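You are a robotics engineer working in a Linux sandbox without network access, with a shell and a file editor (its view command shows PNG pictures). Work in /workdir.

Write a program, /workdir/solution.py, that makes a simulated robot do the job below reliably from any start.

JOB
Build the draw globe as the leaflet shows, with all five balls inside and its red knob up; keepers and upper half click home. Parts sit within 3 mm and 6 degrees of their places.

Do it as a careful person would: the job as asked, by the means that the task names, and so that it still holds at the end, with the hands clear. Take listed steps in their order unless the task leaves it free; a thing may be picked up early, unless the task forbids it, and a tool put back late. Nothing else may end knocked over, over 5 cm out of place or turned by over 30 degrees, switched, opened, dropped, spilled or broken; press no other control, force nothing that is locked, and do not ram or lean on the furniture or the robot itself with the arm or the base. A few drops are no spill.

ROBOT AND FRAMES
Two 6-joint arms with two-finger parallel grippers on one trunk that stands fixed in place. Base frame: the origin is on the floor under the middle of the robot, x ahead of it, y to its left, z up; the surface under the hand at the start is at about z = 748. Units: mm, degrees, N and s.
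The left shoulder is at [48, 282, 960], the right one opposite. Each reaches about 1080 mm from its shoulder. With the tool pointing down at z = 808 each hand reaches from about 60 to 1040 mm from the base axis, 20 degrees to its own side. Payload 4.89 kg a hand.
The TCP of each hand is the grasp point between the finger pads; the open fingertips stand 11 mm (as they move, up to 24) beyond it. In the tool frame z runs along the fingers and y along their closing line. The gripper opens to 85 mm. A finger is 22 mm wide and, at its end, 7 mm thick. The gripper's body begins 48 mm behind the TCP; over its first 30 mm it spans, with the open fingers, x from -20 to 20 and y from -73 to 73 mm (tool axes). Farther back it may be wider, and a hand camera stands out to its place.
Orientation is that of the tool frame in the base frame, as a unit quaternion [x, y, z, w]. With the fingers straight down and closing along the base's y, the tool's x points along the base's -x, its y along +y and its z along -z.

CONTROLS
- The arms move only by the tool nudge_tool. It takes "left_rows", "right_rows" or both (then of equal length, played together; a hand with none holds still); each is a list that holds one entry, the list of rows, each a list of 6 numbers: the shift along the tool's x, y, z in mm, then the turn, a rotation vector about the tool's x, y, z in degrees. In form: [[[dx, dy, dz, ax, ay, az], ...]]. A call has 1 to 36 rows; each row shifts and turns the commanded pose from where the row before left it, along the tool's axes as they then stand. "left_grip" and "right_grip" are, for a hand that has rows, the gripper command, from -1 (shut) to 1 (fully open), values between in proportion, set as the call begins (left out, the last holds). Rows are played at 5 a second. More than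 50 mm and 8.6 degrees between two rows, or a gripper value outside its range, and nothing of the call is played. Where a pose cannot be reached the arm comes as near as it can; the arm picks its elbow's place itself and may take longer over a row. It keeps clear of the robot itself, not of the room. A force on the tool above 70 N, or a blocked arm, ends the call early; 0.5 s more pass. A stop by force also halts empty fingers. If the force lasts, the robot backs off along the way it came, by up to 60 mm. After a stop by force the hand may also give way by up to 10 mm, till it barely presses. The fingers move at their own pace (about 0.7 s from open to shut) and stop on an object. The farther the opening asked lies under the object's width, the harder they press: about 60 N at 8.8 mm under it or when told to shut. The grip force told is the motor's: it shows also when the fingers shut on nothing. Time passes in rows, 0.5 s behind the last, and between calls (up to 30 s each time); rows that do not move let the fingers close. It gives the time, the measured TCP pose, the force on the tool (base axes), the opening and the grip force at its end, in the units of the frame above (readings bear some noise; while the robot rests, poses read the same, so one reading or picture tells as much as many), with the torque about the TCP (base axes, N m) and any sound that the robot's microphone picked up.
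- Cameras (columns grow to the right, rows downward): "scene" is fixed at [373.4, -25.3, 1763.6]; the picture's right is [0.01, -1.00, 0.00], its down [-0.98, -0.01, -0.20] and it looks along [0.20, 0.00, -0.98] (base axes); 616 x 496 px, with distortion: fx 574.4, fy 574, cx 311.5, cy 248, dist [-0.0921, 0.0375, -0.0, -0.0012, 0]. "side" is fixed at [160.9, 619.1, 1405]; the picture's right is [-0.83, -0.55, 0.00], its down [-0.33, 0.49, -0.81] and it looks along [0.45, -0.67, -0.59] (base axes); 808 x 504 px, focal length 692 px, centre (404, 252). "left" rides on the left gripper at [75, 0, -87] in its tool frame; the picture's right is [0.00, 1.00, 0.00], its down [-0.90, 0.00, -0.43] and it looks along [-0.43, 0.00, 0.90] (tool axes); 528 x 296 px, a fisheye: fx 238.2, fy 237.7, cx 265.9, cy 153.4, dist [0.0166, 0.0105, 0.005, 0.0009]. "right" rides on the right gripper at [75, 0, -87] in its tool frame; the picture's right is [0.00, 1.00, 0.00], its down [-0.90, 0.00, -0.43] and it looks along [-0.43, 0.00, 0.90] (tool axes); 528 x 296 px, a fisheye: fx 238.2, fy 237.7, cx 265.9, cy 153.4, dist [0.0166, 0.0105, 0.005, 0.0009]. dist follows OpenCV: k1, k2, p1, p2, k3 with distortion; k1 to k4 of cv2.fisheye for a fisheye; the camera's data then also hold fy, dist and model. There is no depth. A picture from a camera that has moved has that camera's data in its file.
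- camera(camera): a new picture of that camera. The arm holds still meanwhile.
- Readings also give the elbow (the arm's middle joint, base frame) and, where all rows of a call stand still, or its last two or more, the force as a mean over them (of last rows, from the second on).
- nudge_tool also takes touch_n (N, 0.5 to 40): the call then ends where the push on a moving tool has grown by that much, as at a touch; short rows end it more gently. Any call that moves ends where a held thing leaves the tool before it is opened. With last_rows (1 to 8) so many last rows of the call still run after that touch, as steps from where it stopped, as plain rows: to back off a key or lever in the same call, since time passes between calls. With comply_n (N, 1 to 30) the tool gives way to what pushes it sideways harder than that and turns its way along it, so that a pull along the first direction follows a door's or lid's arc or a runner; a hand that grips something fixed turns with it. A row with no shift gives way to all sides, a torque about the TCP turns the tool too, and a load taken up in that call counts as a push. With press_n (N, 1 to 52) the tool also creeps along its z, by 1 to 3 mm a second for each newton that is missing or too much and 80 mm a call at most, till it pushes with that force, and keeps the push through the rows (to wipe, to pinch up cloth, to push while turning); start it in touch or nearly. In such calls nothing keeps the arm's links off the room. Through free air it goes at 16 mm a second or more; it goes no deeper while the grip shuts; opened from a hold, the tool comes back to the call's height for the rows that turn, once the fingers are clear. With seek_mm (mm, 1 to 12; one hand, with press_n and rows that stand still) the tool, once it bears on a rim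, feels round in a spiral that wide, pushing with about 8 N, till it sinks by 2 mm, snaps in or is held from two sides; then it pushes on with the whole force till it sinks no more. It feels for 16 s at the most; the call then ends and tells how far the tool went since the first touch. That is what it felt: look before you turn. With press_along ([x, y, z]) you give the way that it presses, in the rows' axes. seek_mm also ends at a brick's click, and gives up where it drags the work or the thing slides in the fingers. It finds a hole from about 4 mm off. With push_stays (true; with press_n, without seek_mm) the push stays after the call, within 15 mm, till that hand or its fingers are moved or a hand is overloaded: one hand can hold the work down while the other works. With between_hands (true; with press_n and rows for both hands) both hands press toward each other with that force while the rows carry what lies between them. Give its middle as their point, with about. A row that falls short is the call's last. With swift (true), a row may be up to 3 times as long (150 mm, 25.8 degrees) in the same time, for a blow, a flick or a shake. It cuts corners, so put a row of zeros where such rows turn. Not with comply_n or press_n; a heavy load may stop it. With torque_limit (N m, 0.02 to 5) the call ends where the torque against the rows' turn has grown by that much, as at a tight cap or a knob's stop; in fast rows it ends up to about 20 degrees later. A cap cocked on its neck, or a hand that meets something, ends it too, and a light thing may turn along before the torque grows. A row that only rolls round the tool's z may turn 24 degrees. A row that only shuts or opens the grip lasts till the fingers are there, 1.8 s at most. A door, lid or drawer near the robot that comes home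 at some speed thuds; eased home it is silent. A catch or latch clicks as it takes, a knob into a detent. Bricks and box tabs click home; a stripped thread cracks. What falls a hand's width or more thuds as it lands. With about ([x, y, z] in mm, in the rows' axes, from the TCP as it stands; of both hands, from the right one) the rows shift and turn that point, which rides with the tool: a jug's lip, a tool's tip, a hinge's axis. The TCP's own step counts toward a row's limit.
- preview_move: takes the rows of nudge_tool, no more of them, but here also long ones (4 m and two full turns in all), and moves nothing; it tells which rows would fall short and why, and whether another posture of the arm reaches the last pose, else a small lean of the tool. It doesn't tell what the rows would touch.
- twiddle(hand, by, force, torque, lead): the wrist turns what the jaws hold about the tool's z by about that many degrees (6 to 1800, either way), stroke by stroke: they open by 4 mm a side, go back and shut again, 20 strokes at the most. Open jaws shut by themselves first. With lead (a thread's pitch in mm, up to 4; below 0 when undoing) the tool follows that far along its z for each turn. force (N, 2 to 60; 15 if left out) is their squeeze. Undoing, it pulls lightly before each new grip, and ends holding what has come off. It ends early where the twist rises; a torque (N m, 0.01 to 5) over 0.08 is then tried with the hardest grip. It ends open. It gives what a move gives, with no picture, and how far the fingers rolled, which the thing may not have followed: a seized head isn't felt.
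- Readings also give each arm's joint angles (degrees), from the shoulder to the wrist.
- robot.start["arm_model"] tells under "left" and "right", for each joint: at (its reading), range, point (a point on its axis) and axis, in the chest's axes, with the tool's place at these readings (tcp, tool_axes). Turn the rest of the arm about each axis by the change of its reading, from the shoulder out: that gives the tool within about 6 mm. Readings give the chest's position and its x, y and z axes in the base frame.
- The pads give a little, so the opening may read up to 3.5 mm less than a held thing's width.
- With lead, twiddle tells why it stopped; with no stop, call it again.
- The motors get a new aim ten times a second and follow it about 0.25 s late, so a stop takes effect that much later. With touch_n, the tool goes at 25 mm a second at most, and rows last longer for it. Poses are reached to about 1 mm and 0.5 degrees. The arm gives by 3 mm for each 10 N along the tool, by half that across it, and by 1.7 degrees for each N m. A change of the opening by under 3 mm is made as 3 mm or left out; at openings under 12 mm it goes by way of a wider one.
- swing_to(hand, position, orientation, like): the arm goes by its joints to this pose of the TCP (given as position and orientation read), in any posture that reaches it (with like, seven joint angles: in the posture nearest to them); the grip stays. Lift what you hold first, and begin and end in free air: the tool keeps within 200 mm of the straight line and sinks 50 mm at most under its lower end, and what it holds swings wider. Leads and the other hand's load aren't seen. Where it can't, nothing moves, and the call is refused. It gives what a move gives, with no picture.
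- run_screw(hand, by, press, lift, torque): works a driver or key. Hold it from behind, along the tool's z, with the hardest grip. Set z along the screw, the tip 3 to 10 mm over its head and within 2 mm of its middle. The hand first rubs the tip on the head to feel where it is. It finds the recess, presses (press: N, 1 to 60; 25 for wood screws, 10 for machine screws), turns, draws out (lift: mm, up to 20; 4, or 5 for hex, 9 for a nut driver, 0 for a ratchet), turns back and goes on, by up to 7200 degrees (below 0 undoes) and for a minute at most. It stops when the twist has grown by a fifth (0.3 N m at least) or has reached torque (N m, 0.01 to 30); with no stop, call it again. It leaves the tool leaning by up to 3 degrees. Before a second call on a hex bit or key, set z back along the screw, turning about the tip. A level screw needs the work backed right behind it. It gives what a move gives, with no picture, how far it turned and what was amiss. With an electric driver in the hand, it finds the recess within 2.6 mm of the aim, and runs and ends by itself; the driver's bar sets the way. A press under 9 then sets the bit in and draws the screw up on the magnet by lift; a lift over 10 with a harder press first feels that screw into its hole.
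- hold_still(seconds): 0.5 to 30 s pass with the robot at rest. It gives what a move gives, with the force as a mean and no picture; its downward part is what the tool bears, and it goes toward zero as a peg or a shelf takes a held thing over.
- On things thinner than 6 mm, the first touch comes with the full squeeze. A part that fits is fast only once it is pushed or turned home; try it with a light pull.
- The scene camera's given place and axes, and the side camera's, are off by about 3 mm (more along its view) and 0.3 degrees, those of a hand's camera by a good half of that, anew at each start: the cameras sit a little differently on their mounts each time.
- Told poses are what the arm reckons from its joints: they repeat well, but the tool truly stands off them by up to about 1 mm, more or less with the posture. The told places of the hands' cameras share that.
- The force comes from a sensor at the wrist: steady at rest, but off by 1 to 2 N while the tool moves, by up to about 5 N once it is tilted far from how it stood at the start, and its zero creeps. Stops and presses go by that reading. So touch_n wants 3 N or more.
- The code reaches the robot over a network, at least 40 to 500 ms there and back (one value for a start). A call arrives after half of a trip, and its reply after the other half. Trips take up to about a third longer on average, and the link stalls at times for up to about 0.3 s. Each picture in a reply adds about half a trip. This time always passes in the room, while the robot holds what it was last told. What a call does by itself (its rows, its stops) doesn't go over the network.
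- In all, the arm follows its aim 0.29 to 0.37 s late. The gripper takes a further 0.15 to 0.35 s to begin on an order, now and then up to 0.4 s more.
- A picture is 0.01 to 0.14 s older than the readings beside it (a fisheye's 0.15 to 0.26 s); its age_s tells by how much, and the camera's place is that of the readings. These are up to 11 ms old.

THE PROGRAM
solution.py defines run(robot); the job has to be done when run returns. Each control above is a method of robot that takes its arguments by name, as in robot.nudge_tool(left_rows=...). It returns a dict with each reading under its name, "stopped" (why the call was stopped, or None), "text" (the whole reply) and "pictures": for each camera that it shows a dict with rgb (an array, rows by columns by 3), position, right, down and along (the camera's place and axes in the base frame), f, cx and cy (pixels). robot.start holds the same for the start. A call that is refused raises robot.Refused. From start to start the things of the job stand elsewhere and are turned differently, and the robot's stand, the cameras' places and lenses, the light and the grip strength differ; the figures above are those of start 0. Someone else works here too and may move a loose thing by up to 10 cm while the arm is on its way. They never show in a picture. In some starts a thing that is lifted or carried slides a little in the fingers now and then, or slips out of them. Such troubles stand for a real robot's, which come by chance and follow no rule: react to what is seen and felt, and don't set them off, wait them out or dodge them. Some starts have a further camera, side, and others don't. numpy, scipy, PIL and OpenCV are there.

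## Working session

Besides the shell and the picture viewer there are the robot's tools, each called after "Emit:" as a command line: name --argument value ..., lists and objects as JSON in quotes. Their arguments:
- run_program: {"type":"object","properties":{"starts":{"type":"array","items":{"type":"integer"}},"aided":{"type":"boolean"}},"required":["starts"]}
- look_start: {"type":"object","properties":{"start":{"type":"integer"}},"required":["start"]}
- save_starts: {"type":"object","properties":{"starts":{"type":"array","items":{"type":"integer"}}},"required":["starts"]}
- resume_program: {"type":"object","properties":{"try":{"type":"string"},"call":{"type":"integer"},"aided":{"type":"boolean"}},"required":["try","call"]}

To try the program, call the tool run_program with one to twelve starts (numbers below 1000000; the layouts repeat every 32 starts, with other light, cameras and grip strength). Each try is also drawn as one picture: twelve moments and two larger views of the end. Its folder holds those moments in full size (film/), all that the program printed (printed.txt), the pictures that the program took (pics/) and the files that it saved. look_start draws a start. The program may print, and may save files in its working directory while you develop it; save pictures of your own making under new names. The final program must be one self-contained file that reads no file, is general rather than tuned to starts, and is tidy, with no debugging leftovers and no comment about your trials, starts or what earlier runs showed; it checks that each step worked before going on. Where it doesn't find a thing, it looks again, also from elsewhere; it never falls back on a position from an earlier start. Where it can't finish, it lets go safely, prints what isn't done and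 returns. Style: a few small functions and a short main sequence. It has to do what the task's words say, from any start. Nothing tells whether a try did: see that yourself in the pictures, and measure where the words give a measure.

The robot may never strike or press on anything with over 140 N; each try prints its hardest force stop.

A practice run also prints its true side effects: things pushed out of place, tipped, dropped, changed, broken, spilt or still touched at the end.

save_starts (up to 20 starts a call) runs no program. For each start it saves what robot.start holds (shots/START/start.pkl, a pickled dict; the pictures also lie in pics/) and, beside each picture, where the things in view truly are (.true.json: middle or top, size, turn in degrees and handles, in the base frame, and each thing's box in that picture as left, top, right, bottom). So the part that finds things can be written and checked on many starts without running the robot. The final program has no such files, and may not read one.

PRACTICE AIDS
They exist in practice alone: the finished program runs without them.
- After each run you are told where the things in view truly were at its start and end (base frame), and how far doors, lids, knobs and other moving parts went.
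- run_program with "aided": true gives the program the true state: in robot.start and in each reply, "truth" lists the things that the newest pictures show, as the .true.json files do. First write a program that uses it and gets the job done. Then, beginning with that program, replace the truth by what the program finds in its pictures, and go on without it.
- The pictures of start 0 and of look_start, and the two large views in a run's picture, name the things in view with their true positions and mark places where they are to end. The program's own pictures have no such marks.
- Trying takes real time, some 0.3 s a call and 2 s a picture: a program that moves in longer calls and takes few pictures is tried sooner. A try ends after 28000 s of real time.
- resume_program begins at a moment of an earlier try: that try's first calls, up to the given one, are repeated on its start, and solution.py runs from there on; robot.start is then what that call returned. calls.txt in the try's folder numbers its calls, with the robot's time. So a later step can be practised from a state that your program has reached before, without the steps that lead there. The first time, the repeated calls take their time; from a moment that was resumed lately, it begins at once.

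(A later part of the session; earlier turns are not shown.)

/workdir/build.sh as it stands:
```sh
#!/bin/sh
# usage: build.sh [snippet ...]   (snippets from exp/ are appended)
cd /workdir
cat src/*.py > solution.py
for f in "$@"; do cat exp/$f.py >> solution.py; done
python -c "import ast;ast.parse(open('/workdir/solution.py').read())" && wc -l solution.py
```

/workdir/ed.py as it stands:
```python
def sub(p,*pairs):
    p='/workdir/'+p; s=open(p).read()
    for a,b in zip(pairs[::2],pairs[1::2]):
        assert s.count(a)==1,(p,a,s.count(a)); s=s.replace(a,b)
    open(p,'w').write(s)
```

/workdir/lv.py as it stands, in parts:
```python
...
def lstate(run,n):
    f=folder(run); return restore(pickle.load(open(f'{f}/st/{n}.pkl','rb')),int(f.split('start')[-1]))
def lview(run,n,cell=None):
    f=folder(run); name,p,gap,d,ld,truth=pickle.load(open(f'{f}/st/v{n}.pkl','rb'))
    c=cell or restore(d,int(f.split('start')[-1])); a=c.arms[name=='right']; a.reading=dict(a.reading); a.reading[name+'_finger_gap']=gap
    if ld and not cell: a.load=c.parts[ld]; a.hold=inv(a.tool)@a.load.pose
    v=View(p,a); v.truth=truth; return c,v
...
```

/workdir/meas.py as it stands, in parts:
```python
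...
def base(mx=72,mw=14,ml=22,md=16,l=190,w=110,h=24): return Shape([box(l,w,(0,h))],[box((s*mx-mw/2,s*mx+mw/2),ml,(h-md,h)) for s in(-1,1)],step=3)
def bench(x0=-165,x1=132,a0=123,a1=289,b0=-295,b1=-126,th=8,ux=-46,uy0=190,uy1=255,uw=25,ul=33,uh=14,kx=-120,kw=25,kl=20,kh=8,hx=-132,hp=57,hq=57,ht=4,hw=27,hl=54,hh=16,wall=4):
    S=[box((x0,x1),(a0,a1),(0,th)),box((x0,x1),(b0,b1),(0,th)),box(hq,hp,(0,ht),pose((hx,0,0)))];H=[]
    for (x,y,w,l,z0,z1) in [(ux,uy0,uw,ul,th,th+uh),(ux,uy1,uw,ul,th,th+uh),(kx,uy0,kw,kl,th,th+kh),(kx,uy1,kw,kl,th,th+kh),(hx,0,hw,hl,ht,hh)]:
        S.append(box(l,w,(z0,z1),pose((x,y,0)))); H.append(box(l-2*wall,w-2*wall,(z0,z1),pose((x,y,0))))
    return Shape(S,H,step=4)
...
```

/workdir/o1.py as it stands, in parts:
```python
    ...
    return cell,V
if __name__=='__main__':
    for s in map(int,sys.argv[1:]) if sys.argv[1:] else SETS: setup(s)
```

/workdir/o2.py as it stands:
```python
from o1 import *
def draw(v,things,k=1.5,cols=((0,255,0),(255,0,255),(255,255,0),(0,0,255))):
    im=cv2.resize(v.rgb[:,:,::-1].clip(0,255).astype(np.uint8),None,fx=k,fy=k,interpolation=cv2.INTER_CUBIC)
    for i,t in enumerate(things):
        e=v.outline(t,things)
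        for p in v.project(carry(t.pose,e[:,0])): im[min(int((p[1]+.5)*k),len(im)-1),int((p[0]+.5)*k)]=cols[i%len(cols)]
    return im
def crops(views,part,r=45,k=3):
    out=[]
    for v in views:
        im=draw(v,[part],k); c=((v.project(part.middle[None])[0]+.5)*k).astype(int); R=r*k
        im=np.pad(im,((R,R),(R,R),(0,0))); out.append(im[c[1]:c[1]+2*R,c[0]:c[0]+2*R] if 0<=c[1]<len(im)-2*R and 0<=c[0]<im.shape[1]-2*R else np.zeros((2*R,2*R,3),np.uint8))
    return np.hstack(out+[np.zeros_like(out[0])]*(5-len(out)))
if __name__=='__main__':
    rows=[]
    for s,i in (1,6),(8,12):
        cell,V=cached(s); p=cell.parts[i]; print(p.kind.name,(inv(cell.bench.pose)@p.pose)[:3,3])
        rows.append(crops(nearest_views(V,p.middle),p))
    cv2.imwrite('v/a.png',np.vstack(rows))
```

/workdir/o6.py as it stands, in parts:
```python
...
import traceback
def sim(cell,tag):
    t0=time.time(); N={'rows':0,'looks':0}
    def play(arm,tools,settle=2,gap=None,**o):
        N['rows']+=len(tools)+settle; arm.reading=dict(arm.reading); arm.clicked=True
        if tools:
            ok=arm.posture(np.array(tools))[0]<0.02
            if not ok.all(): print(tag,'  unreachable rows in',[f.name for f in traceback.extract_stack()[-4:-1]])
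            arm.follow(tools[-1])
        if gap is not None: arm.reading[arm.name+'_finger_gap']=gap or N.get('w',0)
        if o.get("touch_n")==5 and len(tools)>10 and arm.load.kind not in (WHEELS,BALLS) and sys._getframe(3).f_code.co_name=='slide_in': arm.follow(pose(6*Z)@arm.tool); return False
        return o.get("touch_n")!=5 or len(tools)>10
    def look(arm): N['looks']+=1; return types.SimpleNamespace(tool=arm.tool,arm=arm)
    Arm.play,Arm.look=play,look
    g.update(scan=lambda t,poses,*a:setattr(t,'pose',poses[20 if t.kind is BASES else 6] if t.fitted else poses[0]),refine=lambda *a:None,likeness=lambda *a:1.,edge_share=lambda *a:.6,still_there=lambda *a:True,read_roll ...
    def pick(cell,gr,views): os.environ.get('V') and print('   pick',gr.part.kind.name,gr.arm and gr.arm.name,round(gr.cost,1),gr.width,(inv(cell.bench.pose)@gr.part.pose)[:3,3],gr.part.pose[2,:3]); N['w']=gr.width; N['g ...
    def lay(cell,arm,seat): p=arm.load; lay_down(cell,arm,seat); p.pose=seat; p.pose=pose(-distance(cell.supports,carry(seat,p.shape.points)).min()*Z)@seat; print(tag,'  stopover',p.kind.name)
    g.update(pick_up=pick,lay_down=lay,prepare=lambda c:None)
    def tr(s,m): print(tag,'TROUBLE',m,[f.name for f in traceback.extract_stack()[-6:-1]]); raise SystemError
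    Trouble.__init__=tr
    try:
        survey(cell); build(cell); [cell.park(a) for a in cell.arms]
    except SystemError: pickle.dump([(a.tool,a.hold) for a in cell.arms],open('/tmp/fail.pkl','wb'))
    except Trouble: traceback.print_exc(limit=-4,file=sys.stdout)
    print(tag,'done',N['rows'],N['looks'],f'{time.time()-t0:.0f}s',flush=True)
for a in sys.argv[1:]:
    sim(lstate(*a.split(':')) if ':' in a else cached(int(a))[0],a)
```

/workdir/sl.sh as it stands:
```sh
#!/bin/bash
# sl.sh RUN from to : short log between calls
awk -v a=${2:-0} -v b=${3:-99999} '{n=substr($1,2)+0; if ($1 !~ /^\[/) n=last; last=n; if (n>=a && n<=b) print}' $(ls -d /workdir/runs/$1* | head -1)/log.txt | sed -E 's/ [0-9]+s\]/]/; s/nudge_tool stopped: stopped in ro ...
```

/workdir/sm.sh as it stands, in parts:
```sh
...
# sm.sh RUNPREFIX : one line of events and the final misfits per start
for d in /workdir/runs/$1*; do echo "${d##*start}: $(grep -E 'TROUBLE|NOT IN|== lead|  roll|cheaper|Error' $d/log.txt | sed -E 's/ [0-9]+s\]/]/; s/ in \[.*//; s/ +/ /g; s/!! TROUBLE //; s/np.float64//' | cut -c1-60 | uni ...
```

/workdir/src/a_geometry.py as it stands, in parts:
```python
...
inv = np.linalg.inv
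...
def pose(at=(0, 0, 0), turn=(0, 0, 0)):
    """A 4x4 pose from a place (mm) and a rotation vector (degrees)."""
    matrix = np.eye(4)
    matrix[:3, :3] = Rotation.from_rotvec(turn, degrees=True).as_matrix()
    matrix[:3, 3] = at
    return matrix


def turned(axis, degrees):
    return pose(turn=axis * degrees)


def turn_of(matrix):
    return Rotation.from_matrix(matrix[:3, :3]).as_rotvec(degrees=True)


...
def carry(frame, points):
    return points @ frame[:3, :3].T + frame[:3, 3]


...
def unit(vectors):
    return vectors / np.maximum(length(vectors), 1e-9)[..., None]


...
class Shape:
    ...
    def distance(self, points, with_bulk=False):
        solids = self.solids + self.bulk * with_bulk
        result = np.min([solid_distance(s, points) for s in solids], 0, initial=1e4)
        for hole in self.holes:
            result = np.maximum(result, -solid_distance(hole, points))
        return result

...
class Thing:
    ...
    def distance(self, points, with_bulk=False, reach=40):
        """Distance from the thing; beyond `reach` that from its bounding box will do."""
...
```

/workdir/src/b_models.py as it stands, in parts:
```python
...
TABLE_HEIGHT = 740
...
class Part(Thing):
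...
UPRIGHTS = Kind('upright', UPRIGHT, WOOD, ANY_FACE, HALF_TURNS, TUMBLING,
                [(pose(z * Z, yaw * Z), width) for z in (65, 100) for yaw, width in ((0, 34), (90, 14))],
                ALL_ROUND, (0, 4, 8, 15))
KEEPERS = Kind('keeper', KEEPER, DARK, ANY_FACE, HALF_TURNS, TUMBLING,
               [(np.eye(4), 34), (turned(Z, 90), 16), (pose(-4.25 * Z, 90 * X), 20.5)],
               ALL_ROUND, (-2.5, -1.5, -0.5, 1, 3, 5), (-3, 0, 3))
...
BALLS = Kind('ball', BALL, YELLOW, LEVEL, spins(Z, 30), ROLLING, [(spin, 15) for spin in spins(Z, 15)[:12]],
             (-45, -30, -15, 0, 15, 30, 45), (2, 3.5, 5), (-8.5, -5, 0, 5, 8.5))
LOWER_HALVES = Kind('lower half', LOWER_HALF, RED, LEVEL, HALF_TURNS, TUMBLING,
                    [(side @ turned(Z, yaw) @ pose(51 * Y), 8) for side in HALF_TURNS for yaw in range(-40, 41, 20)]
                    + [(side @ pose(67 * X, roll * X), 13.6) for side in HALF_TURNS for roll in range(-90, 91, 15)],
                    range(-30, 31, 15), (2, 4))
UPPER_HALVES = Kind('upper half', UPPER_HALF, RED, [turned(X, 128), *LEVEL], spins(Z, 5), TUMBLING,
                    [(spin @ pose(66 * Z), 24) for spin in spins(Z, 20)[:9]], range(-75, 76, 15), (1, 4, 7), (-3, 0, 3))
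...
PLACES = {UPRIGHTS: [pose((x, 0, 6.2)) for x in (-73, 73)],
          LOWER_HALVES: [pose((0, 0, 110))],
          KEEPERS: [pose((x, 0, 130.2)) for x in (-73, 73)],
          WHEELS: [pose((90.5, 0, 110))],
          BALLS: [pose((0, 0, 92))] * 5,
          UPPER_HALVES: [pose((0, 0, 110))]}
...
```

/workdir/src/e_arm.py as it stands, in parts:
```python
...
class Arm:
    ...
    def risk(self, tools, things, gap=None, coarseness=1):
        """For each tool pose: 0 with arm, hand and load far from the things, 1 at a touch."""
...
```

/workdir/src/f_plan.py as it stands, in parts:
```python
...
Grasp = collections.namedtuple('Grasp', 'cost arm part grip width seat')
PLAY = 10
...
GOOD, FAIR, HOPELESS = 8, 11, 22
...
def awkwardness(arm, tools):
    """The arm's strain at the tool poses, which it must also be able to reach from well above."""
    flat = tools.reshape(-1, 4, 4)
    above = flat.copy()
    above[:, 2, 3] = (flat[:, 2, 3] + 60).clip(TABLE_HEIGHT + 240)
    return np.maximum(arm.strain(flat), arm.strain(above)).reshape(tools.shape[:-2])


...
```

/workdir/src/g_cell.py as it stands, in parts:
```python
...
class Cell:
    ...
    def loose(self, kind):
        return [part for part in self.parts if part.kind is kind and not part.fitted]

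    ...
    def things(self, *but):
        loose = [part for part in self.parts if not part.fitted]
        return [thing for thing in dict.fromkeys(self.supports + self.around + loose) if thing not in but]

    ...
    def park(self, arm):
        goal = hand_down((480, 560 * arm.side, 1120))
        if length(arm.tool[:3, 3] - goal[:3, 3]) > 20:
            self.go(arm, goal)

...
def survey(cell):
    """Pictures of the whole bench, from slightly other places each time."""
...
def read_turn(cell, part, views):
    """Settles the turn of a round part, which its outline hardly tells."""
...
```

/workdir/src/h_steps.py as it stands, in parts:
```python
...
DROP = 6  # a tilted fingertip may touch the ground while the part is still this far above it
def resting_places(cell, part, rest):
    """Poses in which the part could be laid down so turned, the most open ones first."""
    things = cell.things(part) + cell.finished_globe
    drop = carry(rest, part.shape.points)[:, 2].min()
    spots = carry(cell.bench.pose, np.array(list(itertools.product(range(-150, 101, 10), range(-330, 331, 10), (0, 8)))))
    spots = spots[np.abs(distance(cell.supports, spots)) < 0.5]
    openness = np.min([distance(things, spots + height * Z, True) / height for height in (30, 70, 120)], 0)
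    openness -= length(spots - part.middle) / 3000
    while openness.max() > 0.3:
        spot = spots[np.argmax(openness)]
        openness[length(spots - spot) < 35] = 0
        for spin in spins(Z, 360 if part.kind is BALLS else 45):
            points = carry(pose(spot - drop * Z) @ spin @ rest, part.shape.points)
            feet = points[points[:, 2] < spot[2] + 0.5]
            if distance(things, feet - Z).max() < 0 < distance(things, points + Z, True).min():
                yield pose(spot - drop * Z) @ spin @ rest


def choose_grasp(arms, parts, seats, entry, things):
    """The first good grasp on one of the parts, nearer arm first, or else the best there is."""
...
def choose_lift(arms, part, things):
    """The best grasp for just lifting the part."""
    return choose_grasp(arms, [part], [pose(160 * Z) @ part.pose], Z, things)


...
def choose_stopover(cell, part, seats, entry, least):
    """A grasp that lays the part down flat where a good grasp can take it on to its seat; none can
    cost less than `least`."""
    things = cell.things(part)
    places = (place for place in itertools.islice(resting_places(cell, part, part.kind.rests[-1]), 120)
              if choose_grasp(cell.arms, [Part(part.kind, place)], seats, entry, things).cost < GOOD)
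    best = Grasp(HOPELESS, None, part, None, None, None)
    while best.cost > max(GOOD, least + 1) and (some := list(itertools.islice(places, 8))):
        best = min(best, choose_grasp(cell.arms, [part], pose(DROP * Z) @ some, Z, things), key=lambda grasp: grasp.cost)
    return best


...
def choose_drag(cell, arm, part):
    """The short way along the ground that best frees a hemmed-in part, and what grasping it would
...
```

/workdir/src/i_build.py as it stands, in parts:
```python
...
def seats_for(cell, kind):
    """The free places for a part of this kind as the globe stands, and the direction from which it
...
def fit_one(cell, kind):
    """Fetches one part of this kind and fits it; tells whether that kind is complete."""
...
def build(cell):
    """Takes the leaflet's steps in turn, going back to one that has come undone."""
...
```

```bash
cd /workdir && python - <<'E'
from ed import sub
sub('src/h_steps.py', '''    places = (place for place in itertools.islice(resting_places(cell, part, part.kind.rests[-1]), 120)
              if choose_grasp(cell.arms, [Part(part.kind, place)], seats, entry, things).cost < GOOD)
    best = Grasp(HOPELESS, None, part, None, None, None)
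    while best.cost > max(GOOD, least + 1) and (some := list(itertools.islice(places, 8))):
        best = min(best, choose_grasp(cell.arms, [part], pose(DROP * Z) @ some, Z, things), key=lambda grasp: grasp.cost)
    return best
''', '''    places = (pose(DROP * Z) @ place for place in itertools.islice(resting_places(cell, part, part.kind.rests[-1]), 160)
              if choose_grasp(cell.arms, [Part(part.kind, place)], seats, entry, things).cost < FAIR - 1.5)
    best = Grasp(HOPELESS, None, part, None, None, None)
    while best.cost > max(GOOD, least + 1) and (some := list(itertools.islice(places, 8))):
        best = min(best, choose_grasp(cell.arms, [part], some, Z, things), key=lambda grasp: grasp.cost)
    return best
''', '''    spots = carry(cell.bench.pose, np.array(list(itertools.product(range(-150, 101, 10), range(-330, 331, 10), (0, 8)))))
''', '''    spots = carry(cell.bench.pose, np.mgrid[-150:101:10, -330:331:10, 0:9:8].reshape(3, -1).T)
''')
sub('o6.py', "p.pose=seat; p.pose=pose(-distance(cell.supports,carry(seat,p.shape.points)).min()*Z)@seat;", "up=seat[2,:3]; lv_=np.eye(3)[np.argmax(abs(up))]*np.sign(up[np.argmax(abs(up))]); seat=seat@pose(turn=unit(np.cross(lv_,up))*np.degrees(np.arccos((lv_@up).clip(-1,1)))) if p.kind in (KEEPERS,UPRIGHTS) else seat; seat=pose(20*Z)@seat; p.pose=pose(-distance(cell.supports,carry(seat,p.shape.points)).min()*Z)@seat;",
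 "def sim(cell,tag):","def sim(cell,tag,job=None):", "survey(cell); build(cell); [cell.park(a) for a in cell.arms]","job() if job else (survey(cell), build(cell)); [cell.park(a) for a in cell.arms]",
 "for a in sys.argv[1:]:","for a in sys.argv[1:] if __name__=='__main__' else []:")
E
./build.sh; cat > fz.py <<'E'
"""fz.py SEED... : planner fuzz, one displaced or dropped part per seed"""
from o6 import *
np.set_printoptions(precision=1,suppress=True,linewidth=200)
LAY=open('layouts.txt').read().split()
RESTS={LOWER_HALVES:[np.eye(4),turned(X,50),turned(X,-50)@turned(Z,20),turned(X,50)@turned(Z,-35),turned(Y,32)],UPPER_HALVES:[np.eye(4),turned(X,128)],UPRIGHTS:[turned(X,90),turned(Y,90)]}
def case(seed):
    rng=np.random.default_rng(seed); lay=LAY[rng.integers(32)]; c=lstate(*lay.split(':')); K=list(PLACES)
    kind=K[rng.choice([0,0,1,2,2,3,4,4,4,5])]
    for k in K[:K.index(kind)]:
        for p,pl in zip(c.loose(k),PLACES[k]): p.pose=c.base.pose@pl; p.fitted=True
    ps=c.loose(kind); p=ps.pop(rng.integers(len(ps))); places=list(rng.permutation(PLACES[kind]))
    for q in ps: q.pose=c.base.pose@places.pop(); q.fitted=True
    drop=rng.random()<.5; th=c.things(p)
    while True:
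        r=rng.normal(0,35,3) if drop else 100*rng.random()**.5*turned(Z,rng.uniform(0,360))[:3,0]
        at=p.middle+r+drop*rng.random()*(c.base.middle-p.middle); R=RESTS.get(kind,kind.rests)
        rest=R[rng.integers(len(R))] if drop else pose(turn=turn_of(p.pose))
        rest=turned(Z,rng.uniform(0,360) if drop else rng.normal(0,10))@rest; at[:2]-=carry(rest,p.shape.bounds[1][:3,3])[:2]
        at[2]=TABLE_HEIGHT+rng.choice([0,8,24])-carry(rest,p.shape.points)[:,2].min(); T=pose(at)@rest; pts=carry(T,p.shape.points); feet=pts[pts[:,2]<pts[:,2].min()+.5]
        if distance(c.supports,feet-Z).max()<0<distance(th,pts+Z,True).min(): break
    p.pose=T; 
    if kind is BALLS: read_turn(c,p,[])
    tag=f'{seed} {lay} {kind.name} {"drop" if drop else "move"} {carry(inv(c.bench.pose),p.middle).round()} up{T[2,:3]}'
    return c,p,tag
if __name__=='__main__':
  ORIG=dict(g)
  for seed in map(int,sys.argv[1:]):
    g.update(ORIG); c,p,tag=case(seed)
    def job():
        for _ in range(5):
            fit_one(c,p.kind)
            if p.fitted: return
        print(tag,'TROUBLE loops')
    sim(c,tag,job)
E
seq 0 159 | OMP_NUM_THREADS=1 timeout 570 xargs -P2 -n10 python fz.py > /tmp/fz.txt 2>&1; grep -c done /tmp/fz.txt; grep -E 'TROUBLE|Error|unreach' /tmp/fz.txt | cut -c1-190
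```

```text
1708 solution.py
160
1 020_start47:40 hand wheel move [ 42. -53.  46.] up[-0.  0.  1.] TROUBLE there is no room to touch it ['fit_one', 'fetch', 'drag', '__enter__', 'fingertips_on']
13 022_start60:65 ball drop [ 2. -2. 32.] up[0. 0. 1.] TROUBLE there is no room to grasp it ['fit_one', 'fetch', 'pick', 'pick_up', 'reach_for']
6 019_start14:40 hand wheel drop [-46.   7.  46.] up[0.  0.9 0.5] TROUBLE there is no room to touch it ['fit_one', 'fetch', 'drag', '__enter__', 'fingertips_on']
7 022_start62:40 ball drop [-17.   5.  32.] up[0. 0. 1.] TROUBLE there is no room to grasp it ['fit_one', 'fetch', 'pick', 'pick_up', 'reach_for']
17 021_start55:40 ball drop [ 10. -24.  32.] up[0. 0. 1.] TROUBLE there is no room to grasp it ['fit_one', 'fetch', 'pick', 'pick_up', 'reach_for']
19 022_start82:40 keeper drop [-14. -35.  34.] up[ 0.  0. -1.] TROUBLE there is no room to grasp it ['fit_one', 'fetch', 'pick', 'pick_up', 'reach_for']
22 020_start56:40 keeper drop [-26.  65.  34.] up[ 0.  0. -1.] TROUBLE there is no room to touch it ['fit_one', 'fetch', 'drag', '__enter__', 'fingertips_on']
8 021_start55:40 keeper drop [-29.  -0.  41.] up[0. 1. 0.] TROUBLE there is no room to grasp it ['fit_one', 'fetch', 'pick', 'pick_up', 'reach_for']
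34 022_start66:40 upright drop [  7. 194.  15.] up[-1.  0.  0.] TROUBLE there is no room to grasp it ['fit_one', 'fetch', 'pick', 'pick_up', 'reach_for']
42 022_start66:40 ball drop [ 18. -42.  32.] up[0. 0. 1.] TROUBLE there is no room to grasp it ['fit_one', 'fetch', 'pick', 'pick_up', 'reach_for']
46 021_start48:40 upper half drop [  36. -238.   53.] up[ 0.   0.8 -0.6] TROUBLE there is no room to grasp it ['fit_one', 'fetch', 'pick', 'pick_up', 'reach_for']
49 019_start1:40 keeper drop [-39.  31.  34.] up[ 0.  0. -1.] TROUBLE there is no room to grasp it ['fit_one', 'fetch', 'pick', 'pick_up', 'reach_for']
92 019_start14:40 ball drop [ 15. -42.  32.] up[0. 0. 1.] TROUBLE there is no room to grasp it ['fit_one', 'fetch', 'pick', 'pick_up', 'reach_for']
101 019_start9:40 upper half drop [  64. -195.   53.] up[ 0.   0.8 -0.6] TROUBLE there is no room to grasp it ['fit_one', 'fetch', 'pick', 'pick_up', 'reach_for']
97 021_start36:40 ball drop [ 52. -45.  31.] up[0. 0. 1.] TROUBLE there is no room to grasp it ['fit_one', 'fetch', 'pick', 'pick_up', 'reach_for']
103 018_start17:40 keeper drop [30. 19. 34.] up[0. 0. 1.] TROUBLE there is no room to grasp it ['fit_one', 'fetch', 'pick', 'pick_up', 'reach_for']
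104 021_start54:40 ball drop [ 33. -59.  32.] up[0. 0. 1.] TROUBLE there is no room to grasp it ['fit_one', 'fetch', 'pick', 'pick_up', 'reach_for']
106 018_start17:40 upper half drop [  1. -88.  45.] up[ 0.   0.8 -0.6] TROUBLE there is no room to grasp it ['fit_one', 'fetch', 'pick', 'pick_up', 'reach_for']
117 021_start36:40 ball drop [ 39. -70.   8.] up[0. 0. 1.] TROUBLE there is no room to touch it ['fit_one', 'fetch', 'drag', '__enter__', 'fingertips_on']
125 019_start14:40 ball drop [42. 16. 32.] up[0. 0. 1.] TROUBLE there is no room to grasp it ['fit_one', 'fetch', 'pick', 'pick_up', 'reach_for']
127 021_start48:40 upright drop [52. 53. 41.] up[0. 1. 0.] TROUBLE there is no room to grasp it ['fit_one', 'fetch', 'pick', 'pick_up', 'reach_for']
135 020_start47:40 hand wheel drop [-1. 25. 32.] up[-1.  0.  0.] TROUBLE there is no room to grasp it ['fit_one', 'fetch', 'pick', 'pick_up', 'reach_for']
128 021_start54:40 ball drop [-5. -7. 32.] up[0. 0. 1.] TROUBLE there is no room to grasp it ['fit_one', 'fetch', 'pick', 'pick_up', 'reach_for']
129 018_start17:40 keeper move [-6. 27. 40.] up[ 0.9 -0.4 -0.2] TROUBLE there is no room to grasp it ['fit_one', 'fetch', 'pick', 'pick_up', 'reach_for']
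137 020_start47:40 ball drop [-11. -25.  32.] up[0. 0. 1.] TROUBLE there is no room to grasp it ['fit_one', 'fetch', 'pick', 'pick_up', 'reach_for']
```

```bash
cd /workdir && cat > r4.py <<'E'
from fz import *
tl=lambda T:np.degrees(np.arccos(-T[2,2]))
for seed in map(int,sys.argv[1:]):
    c,p,tag=case(seed); print(tag, 'yaw',np.degrees(np.arctan2(*(inv(c.bench.pose)@p.pose)[1::-1,2])).round(), c.bench.pose[:3,3], c.bench.pose[0,0].round(1)); seats,e=seats_for(c,p.kind); th=c.things()
    d=choose_grasp(c.arms,[p],seats,e,th); l=choose_lift(c.arms,p,th); print('  direct',round(d.cost,1),'lift',round(l.cost,1),l.grip is not None and tl(p.pose@l.grip), 'drag',l.cost>FAIR and choose_drag(c,d.arm,p))
    G,W,C=p.kind.grips; picks=p.pose@G
    for a in c.arms:
        s=awkwardness(a,picks); ok=np.isfinite(s); r=np.array([a.risk([T],c.things(p),w+PLAY,2)[0] for T,w in zip(picks[ok],W[ok])]); tot=s[ok]+10*r
        print('  ',a.name,ok.sum(),[(round(s[ok][i],1),round(r[i],1),round(tl(picks[ok][i]))) for i in np.argsort(tot)[:3]])
E
python r4.py 34 127 46 101 106 22 97 104 117 | sed 's/np.float64//g'; grep -E 'upper half drop|lower half drop' /tmp/fz.txt | grep done | cut -c1-100; grep -h "held thing left" runs/0[12]*/log.txt | sed -E 's/.*stopped in (row [0-9]+).*heard/\1/' | tr '\n' ';'
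```

```text
34 022_start66:40 upright drop [  7. 194.  15.] up[-1.  0.  0.] yaw -46.0 [690.8 -20.8 740. ] 1.0
  direct 22 lift 22 False drag (22, None)
   left 116 [((0.0), (2.5), 0), ((0.1), (2.5), 15), ((0.6), (2.5), 0)]
   right 12 [((0.7), (7.0), 45), ((0.7), (9.1), 45), ((1.9), (11.0), 60)]
127 021_start48:40 upright drop [52. 53. 41.] up[0. 1. 0.] yaw -174.0 [710.  -30.2 740. ] -1.0
  direct 22 lift 2.9 14.99999999999997 drag False
   left 90 [((0.0), (4.6), 0), ((0.6), (4.6), 0), ((0.1), (5.6), 15)]
   right 55 [((0.1), (0.2), 15), ((0.1), (1.3), 15), ((0.2), (3.4), 30)]
46 021_start48:40 upper half drop [  36. -238.   53.] up[ 0.   0.8 -0.6] yaw 9.0 [710.  -30.2 740. ] -1.0
  direct 22 lift 22 False drag (22, None)
   left 139 [((1.2), (132.6), 54), ((1.2), (135.6), 54), ((1.2), (136.7), 54)]
   right 182 [((2.3), (113.3), 60), ((2.3), (114.1), 60), ((2.3), (114.2), 60)]
101 019_start9:40 upper half drop [  64. -195.   53.] up[ 0.   0.8 -0.6] yaw -71.0 [590.6  28.9 740. ] 1.0
  direct 22 lift 22 False drag (22, None)
   left 0 []
   right 163 [((1.2), (14.5), 54), ((1.2), (15.4), 54), ((1.2), (17.0), 54)]
106 018_start17:40 upper half drop [  1. -88.  45.] up[ 0.   0.8 -0.6] yaw 44.0 [639.2 -19.1 740. ] 1.0
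  direct 22 lift 22 False drag (22, None)
   left 80 [((1.9), (46.6), 60), ((1.9), (49.7), 60), ((1.9), (51.3), 60)]
   right 18 [((3.9), (110.5), 71), ((3.9), (111.1), 71), ((3.9), (114.1), 71)]
22 020_start56:40 keeper drop [-26.  65.  34.] up[ 0.  0. -1.] yaw 162.0 [640.  128.8 740. ] 1.0
  direct 22 lift 22 False drag ((3.863802653945488), array([-0. , 22.5, -0. ]))
   left 684 [((2.9), (0.4), 60), ((2.9), (0.7), 60), ((2.9), (1.1), 60)]
   right 364 [((0.7), (3.2), 45), ((2.0), (3.2), 45), ((0.7), (3.9), 45)]
97 021_start36:40 ball drop [ 52. -45.  31.] up[0. 0. 1.] yaw -80.0 [688.8  80.1 740. ] 1.0
  direct 22 lift 22 False drag (22, None)
   left 1851 [((0.7), (0.1), 45), ((0.7), (0.2), 45), ((0.7), (0.2), 45)]
   right 1548 [((0.7), (0.0), 45), ((0.7), (0.0), 45), ((0.7), (0.0), 45)]
104 021_start54:40 ball drop [ 33. -59.  32.] up[0. 0. 1.] yaw 63.0 [690.3  81.6 740. ] 1.0
  direct 22 lift 22 False drag (22, None)
   left 1890 [((0.7), (4.6), 45), ((0.7), (4.7), 45), ((1.0), (4.8), 45)]
   right 1704 [((0.7), (4.7), 45), ((0.7), (5.0), 45), ((1.0), (5.3), 45)]
117 021_start36:40 ball drop [ 39. -70.   8.] up[0. 0. 1.] yaw -80.0 [688.8  80.1 740. ] 1.0
  direct 12.9 lift 11.7 15.000003447318514 drag ((3.780454719747848), array([-7.4, -7.3, -0. ]))
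   left 1839 [((0.2), (0.6), 15), ((0.1), (0.7), 15), ((0.2), (1.1), 15)]
   right 1735 [((0.1), (0.6), 15), ((0.1), (0.7), 15), ((0.1), (1.1), 15)]
10 020_start56:40 upper half drop [  31. -140.   53.] up[ 0.   0.8 -0.6] done 241 8 13s
2 022_start58:40 lower half drop [ 63. 155.  56.] up[-0.4  0.6  0.6] done 215 8 1s
20 022_start60:65 lower half drop [ 57. 161.  61.] up[0. 0. 1.] done 190 8 1s
30 020_start35:63 lower half drop [ 64. 247.  62.] up[-0.5  0.   0.8] done 217 8 1s
31 018_start17:40 upper half drop [  76. -208.   53.] up[ 0.   0.8 -0.6] done 390 11 12s
46 021_start48:40 upper half drop [  36. -238.   53.] up[ 0.   0.8 -0.6] done 77 3 2s
51 020_start44:40 upper half drop [  70. -226.   53.] up[ 0.   0.8 -0.6] done 482 14 15s
75 018_start21:40 lower half drop [ 15. 164.  62.] up[-0.5  0.   0.8] done 249 8 0s
79 020_start35:63 upper half drop [  35. -210.   23.] up[0. 0. 1.] done 193 8 1s
101 019_start9:40 upper half drop [  64. -195.   53.] up[ 0.   0.8 -0.6] done 61 3 2s
106 018_start17:40 upper half drop [  1. -88.  45.] up[ 0.   0.8 -0.6] done 62 3 1s
152 018_start21:40 lower half drop [ 66. 232.  62.] up[-0.5  0.   0.8] done 215 8 1s
row 7: thud;row 4: None;row 11: thud;row 36: thud;row 12: None;row 35: thud;row 9: thud;row 5: thud;row 8: thud;row 9: thud;row 12: thud;row 11: thud;
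```

```bash
cd /workdir && ./build.sh log && echo "022_start57 109" > resume.txt && sed -n '105,112p' runs/022_start57/calls.txt | cut -c1-150
```

```text
1791 solution.py
105 279.9 s camera
106 281.8 s nudge_tool
107 284.2 s nudge_tool
108 285.6 s nudge_tool
109 288.9 s nudge_tool
110 294.5 s nudge_tool
111 294.7 s camera
112 299.1 s nudge_tool
```

Emit:
resume_program --try "022_start57" --call 109 --aided true

```text
start 57: the program ran to its end; ended at 1187 s after 211 calls; force stops 0; side effects: none; picture: runs/023_start57/film.png
truly, at the start (base frame, mm): draw globe base middle [691.0, -28.0, 752.0], turned -91.0 degrees; forked upright middle [619.0, 133.0, 807.0], turned -81.0 degrees; forked upright middle [614.0, 226.0, 807.0], turned 152.0 degrees; lower globe half middle [755.0, 188.0, 779.0], turned -90.0 degrees; number ball middle [636.0, -173.0, 755.0], turned 116.0 degrees; number ball middle [592.0, -197.0, 755.0], turned 66.0 degrees; number ball middle [493.0, -143.0, 747.0], turned -24.0 degrees; number ball middle [573.0, 122.0, 755.0], turned -128.0 degrees; number ball middle [747.0, -350.0, 747.0], turned -10.0 degrees; hand wheel middle [571.0, -97.0, 761.0], turned 121.0 degrees; axle keeper middle [598.0, 45.0, 748.0], turned 105.0 degrees; axle keeper middle [531.0, 243.0, 756.0], turned 174.0 degrees; upper globe half middle [760.0, -245.0, 785.0], turned -90.0 degrees; thumb nut middle [560.0, -430.0, 756.0], turned -90.0 degrees; drip catcher middle [630.0, -430.0, 761.0], turned -90.0 degrees; folded blue t-shirt middle [656.0, 458.0, 791.0], turned -90.0 degrees
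truly, at the end (base frame, mm): draw globe base middle [690.0, -29.0, 752.0], turned -91.0 degrees; forked upright middle [689.0, -102.0, 805.0], turned -92.0 degrees; forked upright middle [692.0, 44.0, 805.0], turned 88.0 degrees; lower globe half middle [690.0, -29.0, 825.0], turned -92.0 degrees; number ball middle [636.0, -173.0, 755.0], turned 116.0 degrees; number ball middle [592.0, -197.0, 755.0], turned 66.0 degrees; number ball middle [493.0, -143.0, 747.0], turned -24.0 degrees; number ball middle [573.0, 122.0, 755.0], turned -128.0 degrees; number ball middle [747.0, -350.0, 747.0], turned -10.0 degrees; hand wheel middle [571.0, -97.0, 761.0], turned 121.0 degrees; axle keeper middle [634.0, 197.0, 760.0], turned -3.0 degrees; axle keeper middle [692.0, 44.0, 867.0], turned 88.0 degrees; upper globe half middle [760.0, -245.0, 785.0], turned -90.0 degrees; thumb nut middle [560.0, -505.0, 756.0], turned -90.0 degrees; folded blue t-shirt middle [656.0, 458.0, 791.0], turned -90.0 degrees; bridge bar middle [560.0, -675.0, 754.0], turned -90.0 degrees
lower half: the fingers met something
lower half: the fingers met something
lower half: the fingers met something
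lower half: the fingers met something
keeper: there is no room to grasp it
keeper: there is no room to grasp it
keeper: there is no room to grasp it
keeper: there is no room to grasp it
keeper: there is no room to grasp it
keeper: there is no room to grasp it
keeper: there is no room to grasp it
keeper: there is no room to grasp it
keeper: there is no room to grasp it
keeper: there is no room to grasp it
Not done: keeper not fitted (1); hand wheel not fitted (1); ball not fitted (5); upper half not fitted (1)
```

```bash
cd /workdir; W=190 ./sl.sh 023_start57 109 245 | head -90
```

```text
[109] == lower half (real 220s cpu 1s)
[115] like relocate lower half 0.00 err[-87.9 -102.1 -50.3] tilt 0/51 yaw 2/-97.0
[121] like relocate lower half 1.08 err[10.6 5.0 16.1] tilt 52/51 yaw 83/-97.0
[121] cheaper 22.0 2.9
[121] pick left cost 2.9 tilt 27/45 w 13.6 at [168.1 310.8 51.1] up [-0.5 0.6 0.6]
[124] there True lower half edge 0.63 err[10.5 5.2 16.1] tilt 52/51 yaw 83/-97.0
[126] touch
[126] !! TROUBLE the fingers met something in ['fetch', 'g', 'pick_up', 'close_on']
[128] == lower half (real 285s cpu 20s)
[134] like relocate lower half 0.98 err[11.7 7.9 15.0] tilt 52/51 yaw 84/-88.0
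[134] cheaper 22.0 2.9
[134] pick left cost 2.9 tilt 27/45 w 13.6 at [167.3 312.7 50.0] up [-0.5 0.6 0.6]
[137] there True lower half edge 0.61 err[11.8 8.1 16.1] tilt 51/51 yaw 92/-88.0
[139] touch
[139] !! TROUBLE the fingers met something in ['fetch', 'g', 'pick_up', 'close_on']
[141] == lower half (real 318s cpu 29s)
[147] like relocate lower half 0.40 err[13.1 9.7 22.8] tilt 52/51 yaw 92/-81.0
[147] cheaper 22.0 2.5
[147] pick left cost 2.5 tilt 30/30 w 13.6 at [167.1 312.5 50.0] up [-0.4 0.6 0.6]
[150] there True lower half edge 0.68 err[12.9 9.9 14.2] tilt 52/51 yaw 99/-81.0
[152] touch
[152] !! TROUBLE the fingers met something in ['fetch', 'g', 'pick_up', 'close_on']
[154] == lower half (real 356s cpu 41s)
[160] like relocate lower half 0.92 err[13.1 12.4 14.9] tilt 52/51 yaw 101/-71.0
[160] cheaper 22.0 2.5
[160] pick left cost 2.5 tilt 31/30 w 13.6 at [165.0 314.5 49.9] up [-0.5 0.6 0.6]
[163] there True lower half edge 0.60 err[12.8 13.1 15.4] tilt 52/51 yaw 109/-71.0
[165] touch
[165] !! TROUBLE the fingers met something in ['fetch', 'g', 'pick_up', 'close_on']
[167] == lower half (real 391s cpu 50s)
[173] like relocate lower half 0.62 err[11.5 13.5 19.9] tilt 51/51 yaw 111/-65.0
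[173] cheaper 22.0 2.5
[173] pick left cost 2.5 tilt 30/30 w 13.6 at [164.8 314.3 50.1] up [-0.4 0.6 0.6]
[176] there True lower half edge 0.63 err[11.6 13.4 15.4] tilt 51/51 yaw 115/-65.0
[181] held gap 13.2
[184] touch
[184] short -6.4 F [-0.2 0.6 -0.4]
[188] == lower half (real 445s cpu 63s)
[194] like relocate lower half 1.28 err[-0.8 -0.6 0.4] tilt 0/0 yaw 135/-45.0
[194] pick left cost 0.0 tilt 0/0 w 8.0 at [69.6 268.8 64.0] up [0.0 0.0 1.0]
[197] there True lower half edge 0.63 err[-0.7 -0.5 0.4] tilt 0/0 yaw 135/-45.0
[202] held gap 8.0
[204] sighted 0.57 [0.2 0.2 -0.0] err[0.8 1.0 0.2] tilt 0/1 yaw 89/-92.0
[206] touch
[206] short -0.0 F [-0.6 0.9 -1.9]
[212] like follow_base base 1.37 err[-0.7 -0.3 0.0] tilt 0/0 yaw -91/-91.0
[212] globe low[0.7 0.2] upr[-0.2 0.2] upr[-0.1 0.0] base moved [-0.2 0.1 -0.0]
[212] like confirm lower half 1.32 err[-0.6 -1.0 0.4] tilt 0/0 yaw -92/-92.0
[212] == keeper (real 508s cpu 76s)
[218] like relocate keeper 0.93 err[1.4 -2.3 0.0] tilt 90/90 yaw 86/174.0
[218] pick left cost 5.8 tilt 45/45 w 34.0 at [-157.2 260.9 16.0] up [-1.0 0.0 -0.0]
[221] there True keeper edge 0.62 err[1.6 -2.2 0.0] tilt 90/90 yaw 178/174.0
[226] held gap 34.0
[228] sighted 0.64 [0.1 -0.0 -0.0] err[-0.2 0.8 -0.0] tilt 1/1 yaw -92/88.0
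[230] touch
[230] short 1.7 F [-0.7 1.4 3.8]
[231] press 15 moved [0.4 0.3 -0.4] clicked False
[232] | heard: snap
[232] press 25 moved [0.1 0.8 -0.9] clicked True
[238] like follow_base base 1.39 err[-0.5 -0.4 0.0] tilt 0/0 yaw -91/-91.0
[238] globe low[0.4 0.3] upr[0.1 0.5] upr[-0.2 -0.0] kee[0.2 0.4] base moved [0.1 0.2 0.0]
[238] == keeper (real 571s cpu 83s)
[244] like relocate keeper 1.09 err[0.5 -1.9 -0.0] tilt 90/90 yaw 61/105.0
[244] cheaper 22.0 1.9
[244] pick left cost 1.9 tilt 0/0 w 20.5 at [-91.1 61.2 8.0] up [-1.0 0.0 -0.0]
```

```bash
cd /workdir && W=190 ./sl.sh 023_start57 245 275 | head -30; python lv.py 023_start57 124:265,150,90 137:265,150,90 176:265,150,90 180:265,150,110; ls runs/023_start57/st | grep ^v | sort -tv -k2 -n | tr '\n' ' ' | tail -c 400; grep -E "^\[12[4-7]" runs/023_start57/log.txt | cut -c1-260
```

```text
[247] there True keeper edge 0.54 err[0.5 -1.8 -0.0] tilt 90/90 yaw -38/105.0
[252] held gap 20.9
[255] touch
[255] short 11.9 F [-0.6 0.4 0.0]
[259] == keeper (real 638s cpu 98s)
[265] like relocate keeper 0.06 err[-10.7 3.6 10.5] tilt 90/34 yaw 180/-3.0
[265] cheaper 22.0 22.0
[265] !! TROUBLE there is no room to grasp it in ['fetch', 'g', 'pick_up', 'reach_for']
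[265] == keeper (real 731s cpu 179s)
[271] like relocate keeper 0.84 err[-1.2 2.1 3.5] tilt 144/34 yaw -6/-3.0
[271] cheaper 22.0 22.0
[271] !! TROUBLE there is no room to grasp it in ['fetch', 'g', 'pick_up', 'reach_for']
[271] == keeper (real 832s cpu 255s)
pkl v212.pkl v214.pkl v216.pkl v218.pkl v221.pkl v225.pkl v228.pkl v236.pkl v238.pkl v240.pkl v242.pkl v244.pkl v247.pkl v251.pkl v261.pkl v263.pkl v265.pkl v267.pkl v269.pkl v271.pkl v273.pkl v275.pkl v277.pkl v279.pkl v281.pkl v283.pkl v285.pkl v287.pkl v289.pkl v291.pkl v293.pkl v295.pkl v297.pkl v299.pkl v301.pkl v303.pkl v305.pkl v307.pkl v309.pkl v311.pkl v313.pkl v315.pkl v317.pkl v319.pkl [124 347s]     there True lower half edge 0.63 err[10.5  5.2 16.1] tilt 52/51 yaw 83/-97.0
[126 350s]     nudge_tool stopped: stopped in row 5 (left hand): the force on the tool changed by as much as was asked | heard: None
[126 350s] !! TROUBLE the fingers met something in ['fetch', 'g', 'pick_up', 'close_on']
```

View /workdir/v/a.png

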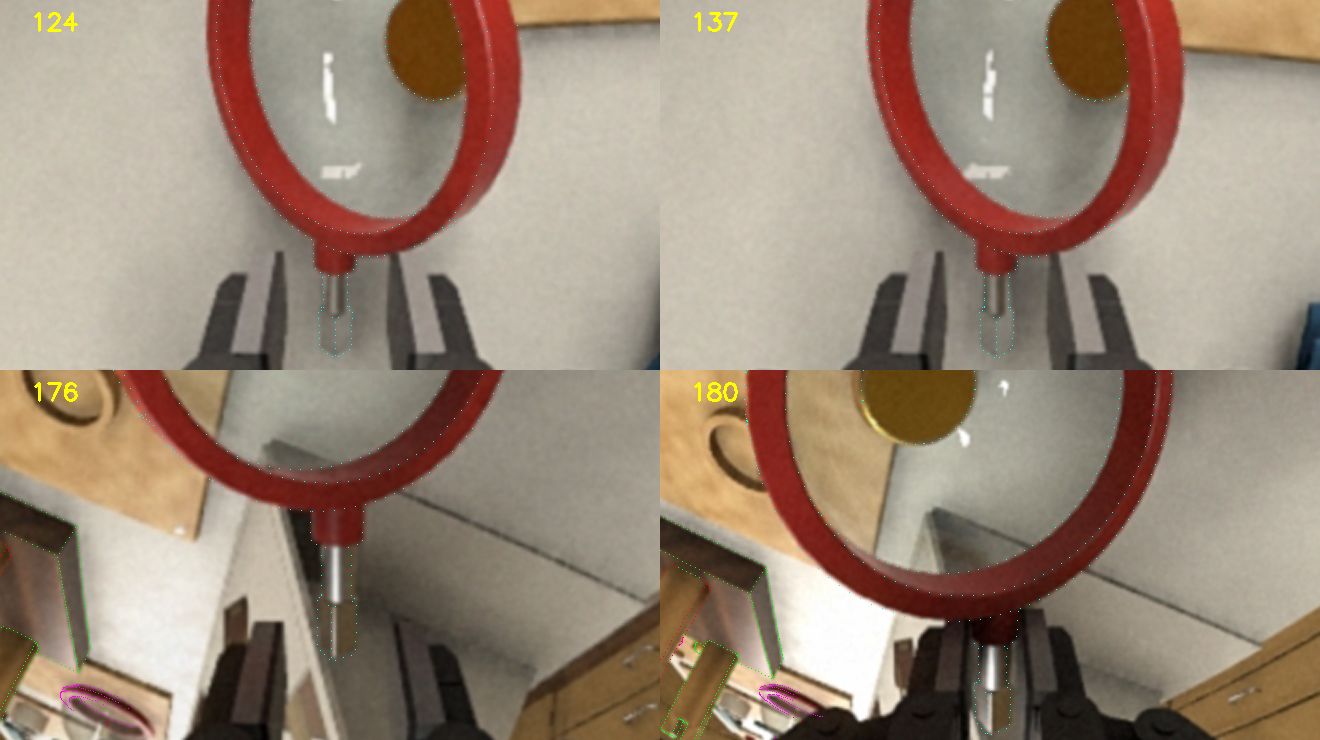

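```bash
cd /workdir && python lv.py 023_start57 247:265,170,70 251:265,170,70 261:265,150,50 271:265,150,50; cat > r5.py <<'E'
from lv import *
np.set_printoptions(precision=2,suppress=True,linewidth=200)
c=lstate('023_start57',259); print(inv(c.bench.pose)@c.loose(KEEPERS)[0].pose)
c,v=lview('023_start57',251); print(inv(c.bench.pose)@c.loose(KEEPERS)[0].pose); print(inv(c.loose(KEEPERS)[0].pose)@v.tool)
E
python r5.py
```

```text
[[ -0.     0.    -1.   -69.32]
 [ -0.    -1.    -0.   220.34]
 [ -1.     0.     0.    33.91]
 [  0.     0.     0.     1.  ]]
[[ -0.     0.97   0.25 -91.13]
 [ -0.     0.25  -0.97  61.24]
 [ -1.    -0.     0.     8.  ]
 [  0.     0.     0.     1.  ]]
[[  0.    -0.     1.   -21.48]
 [ -1.    -0.     0.    -3.5 ]
 [  0.    -1.    -0.    -4.25]
 [  0.     0.     0.     1.  ]]
```

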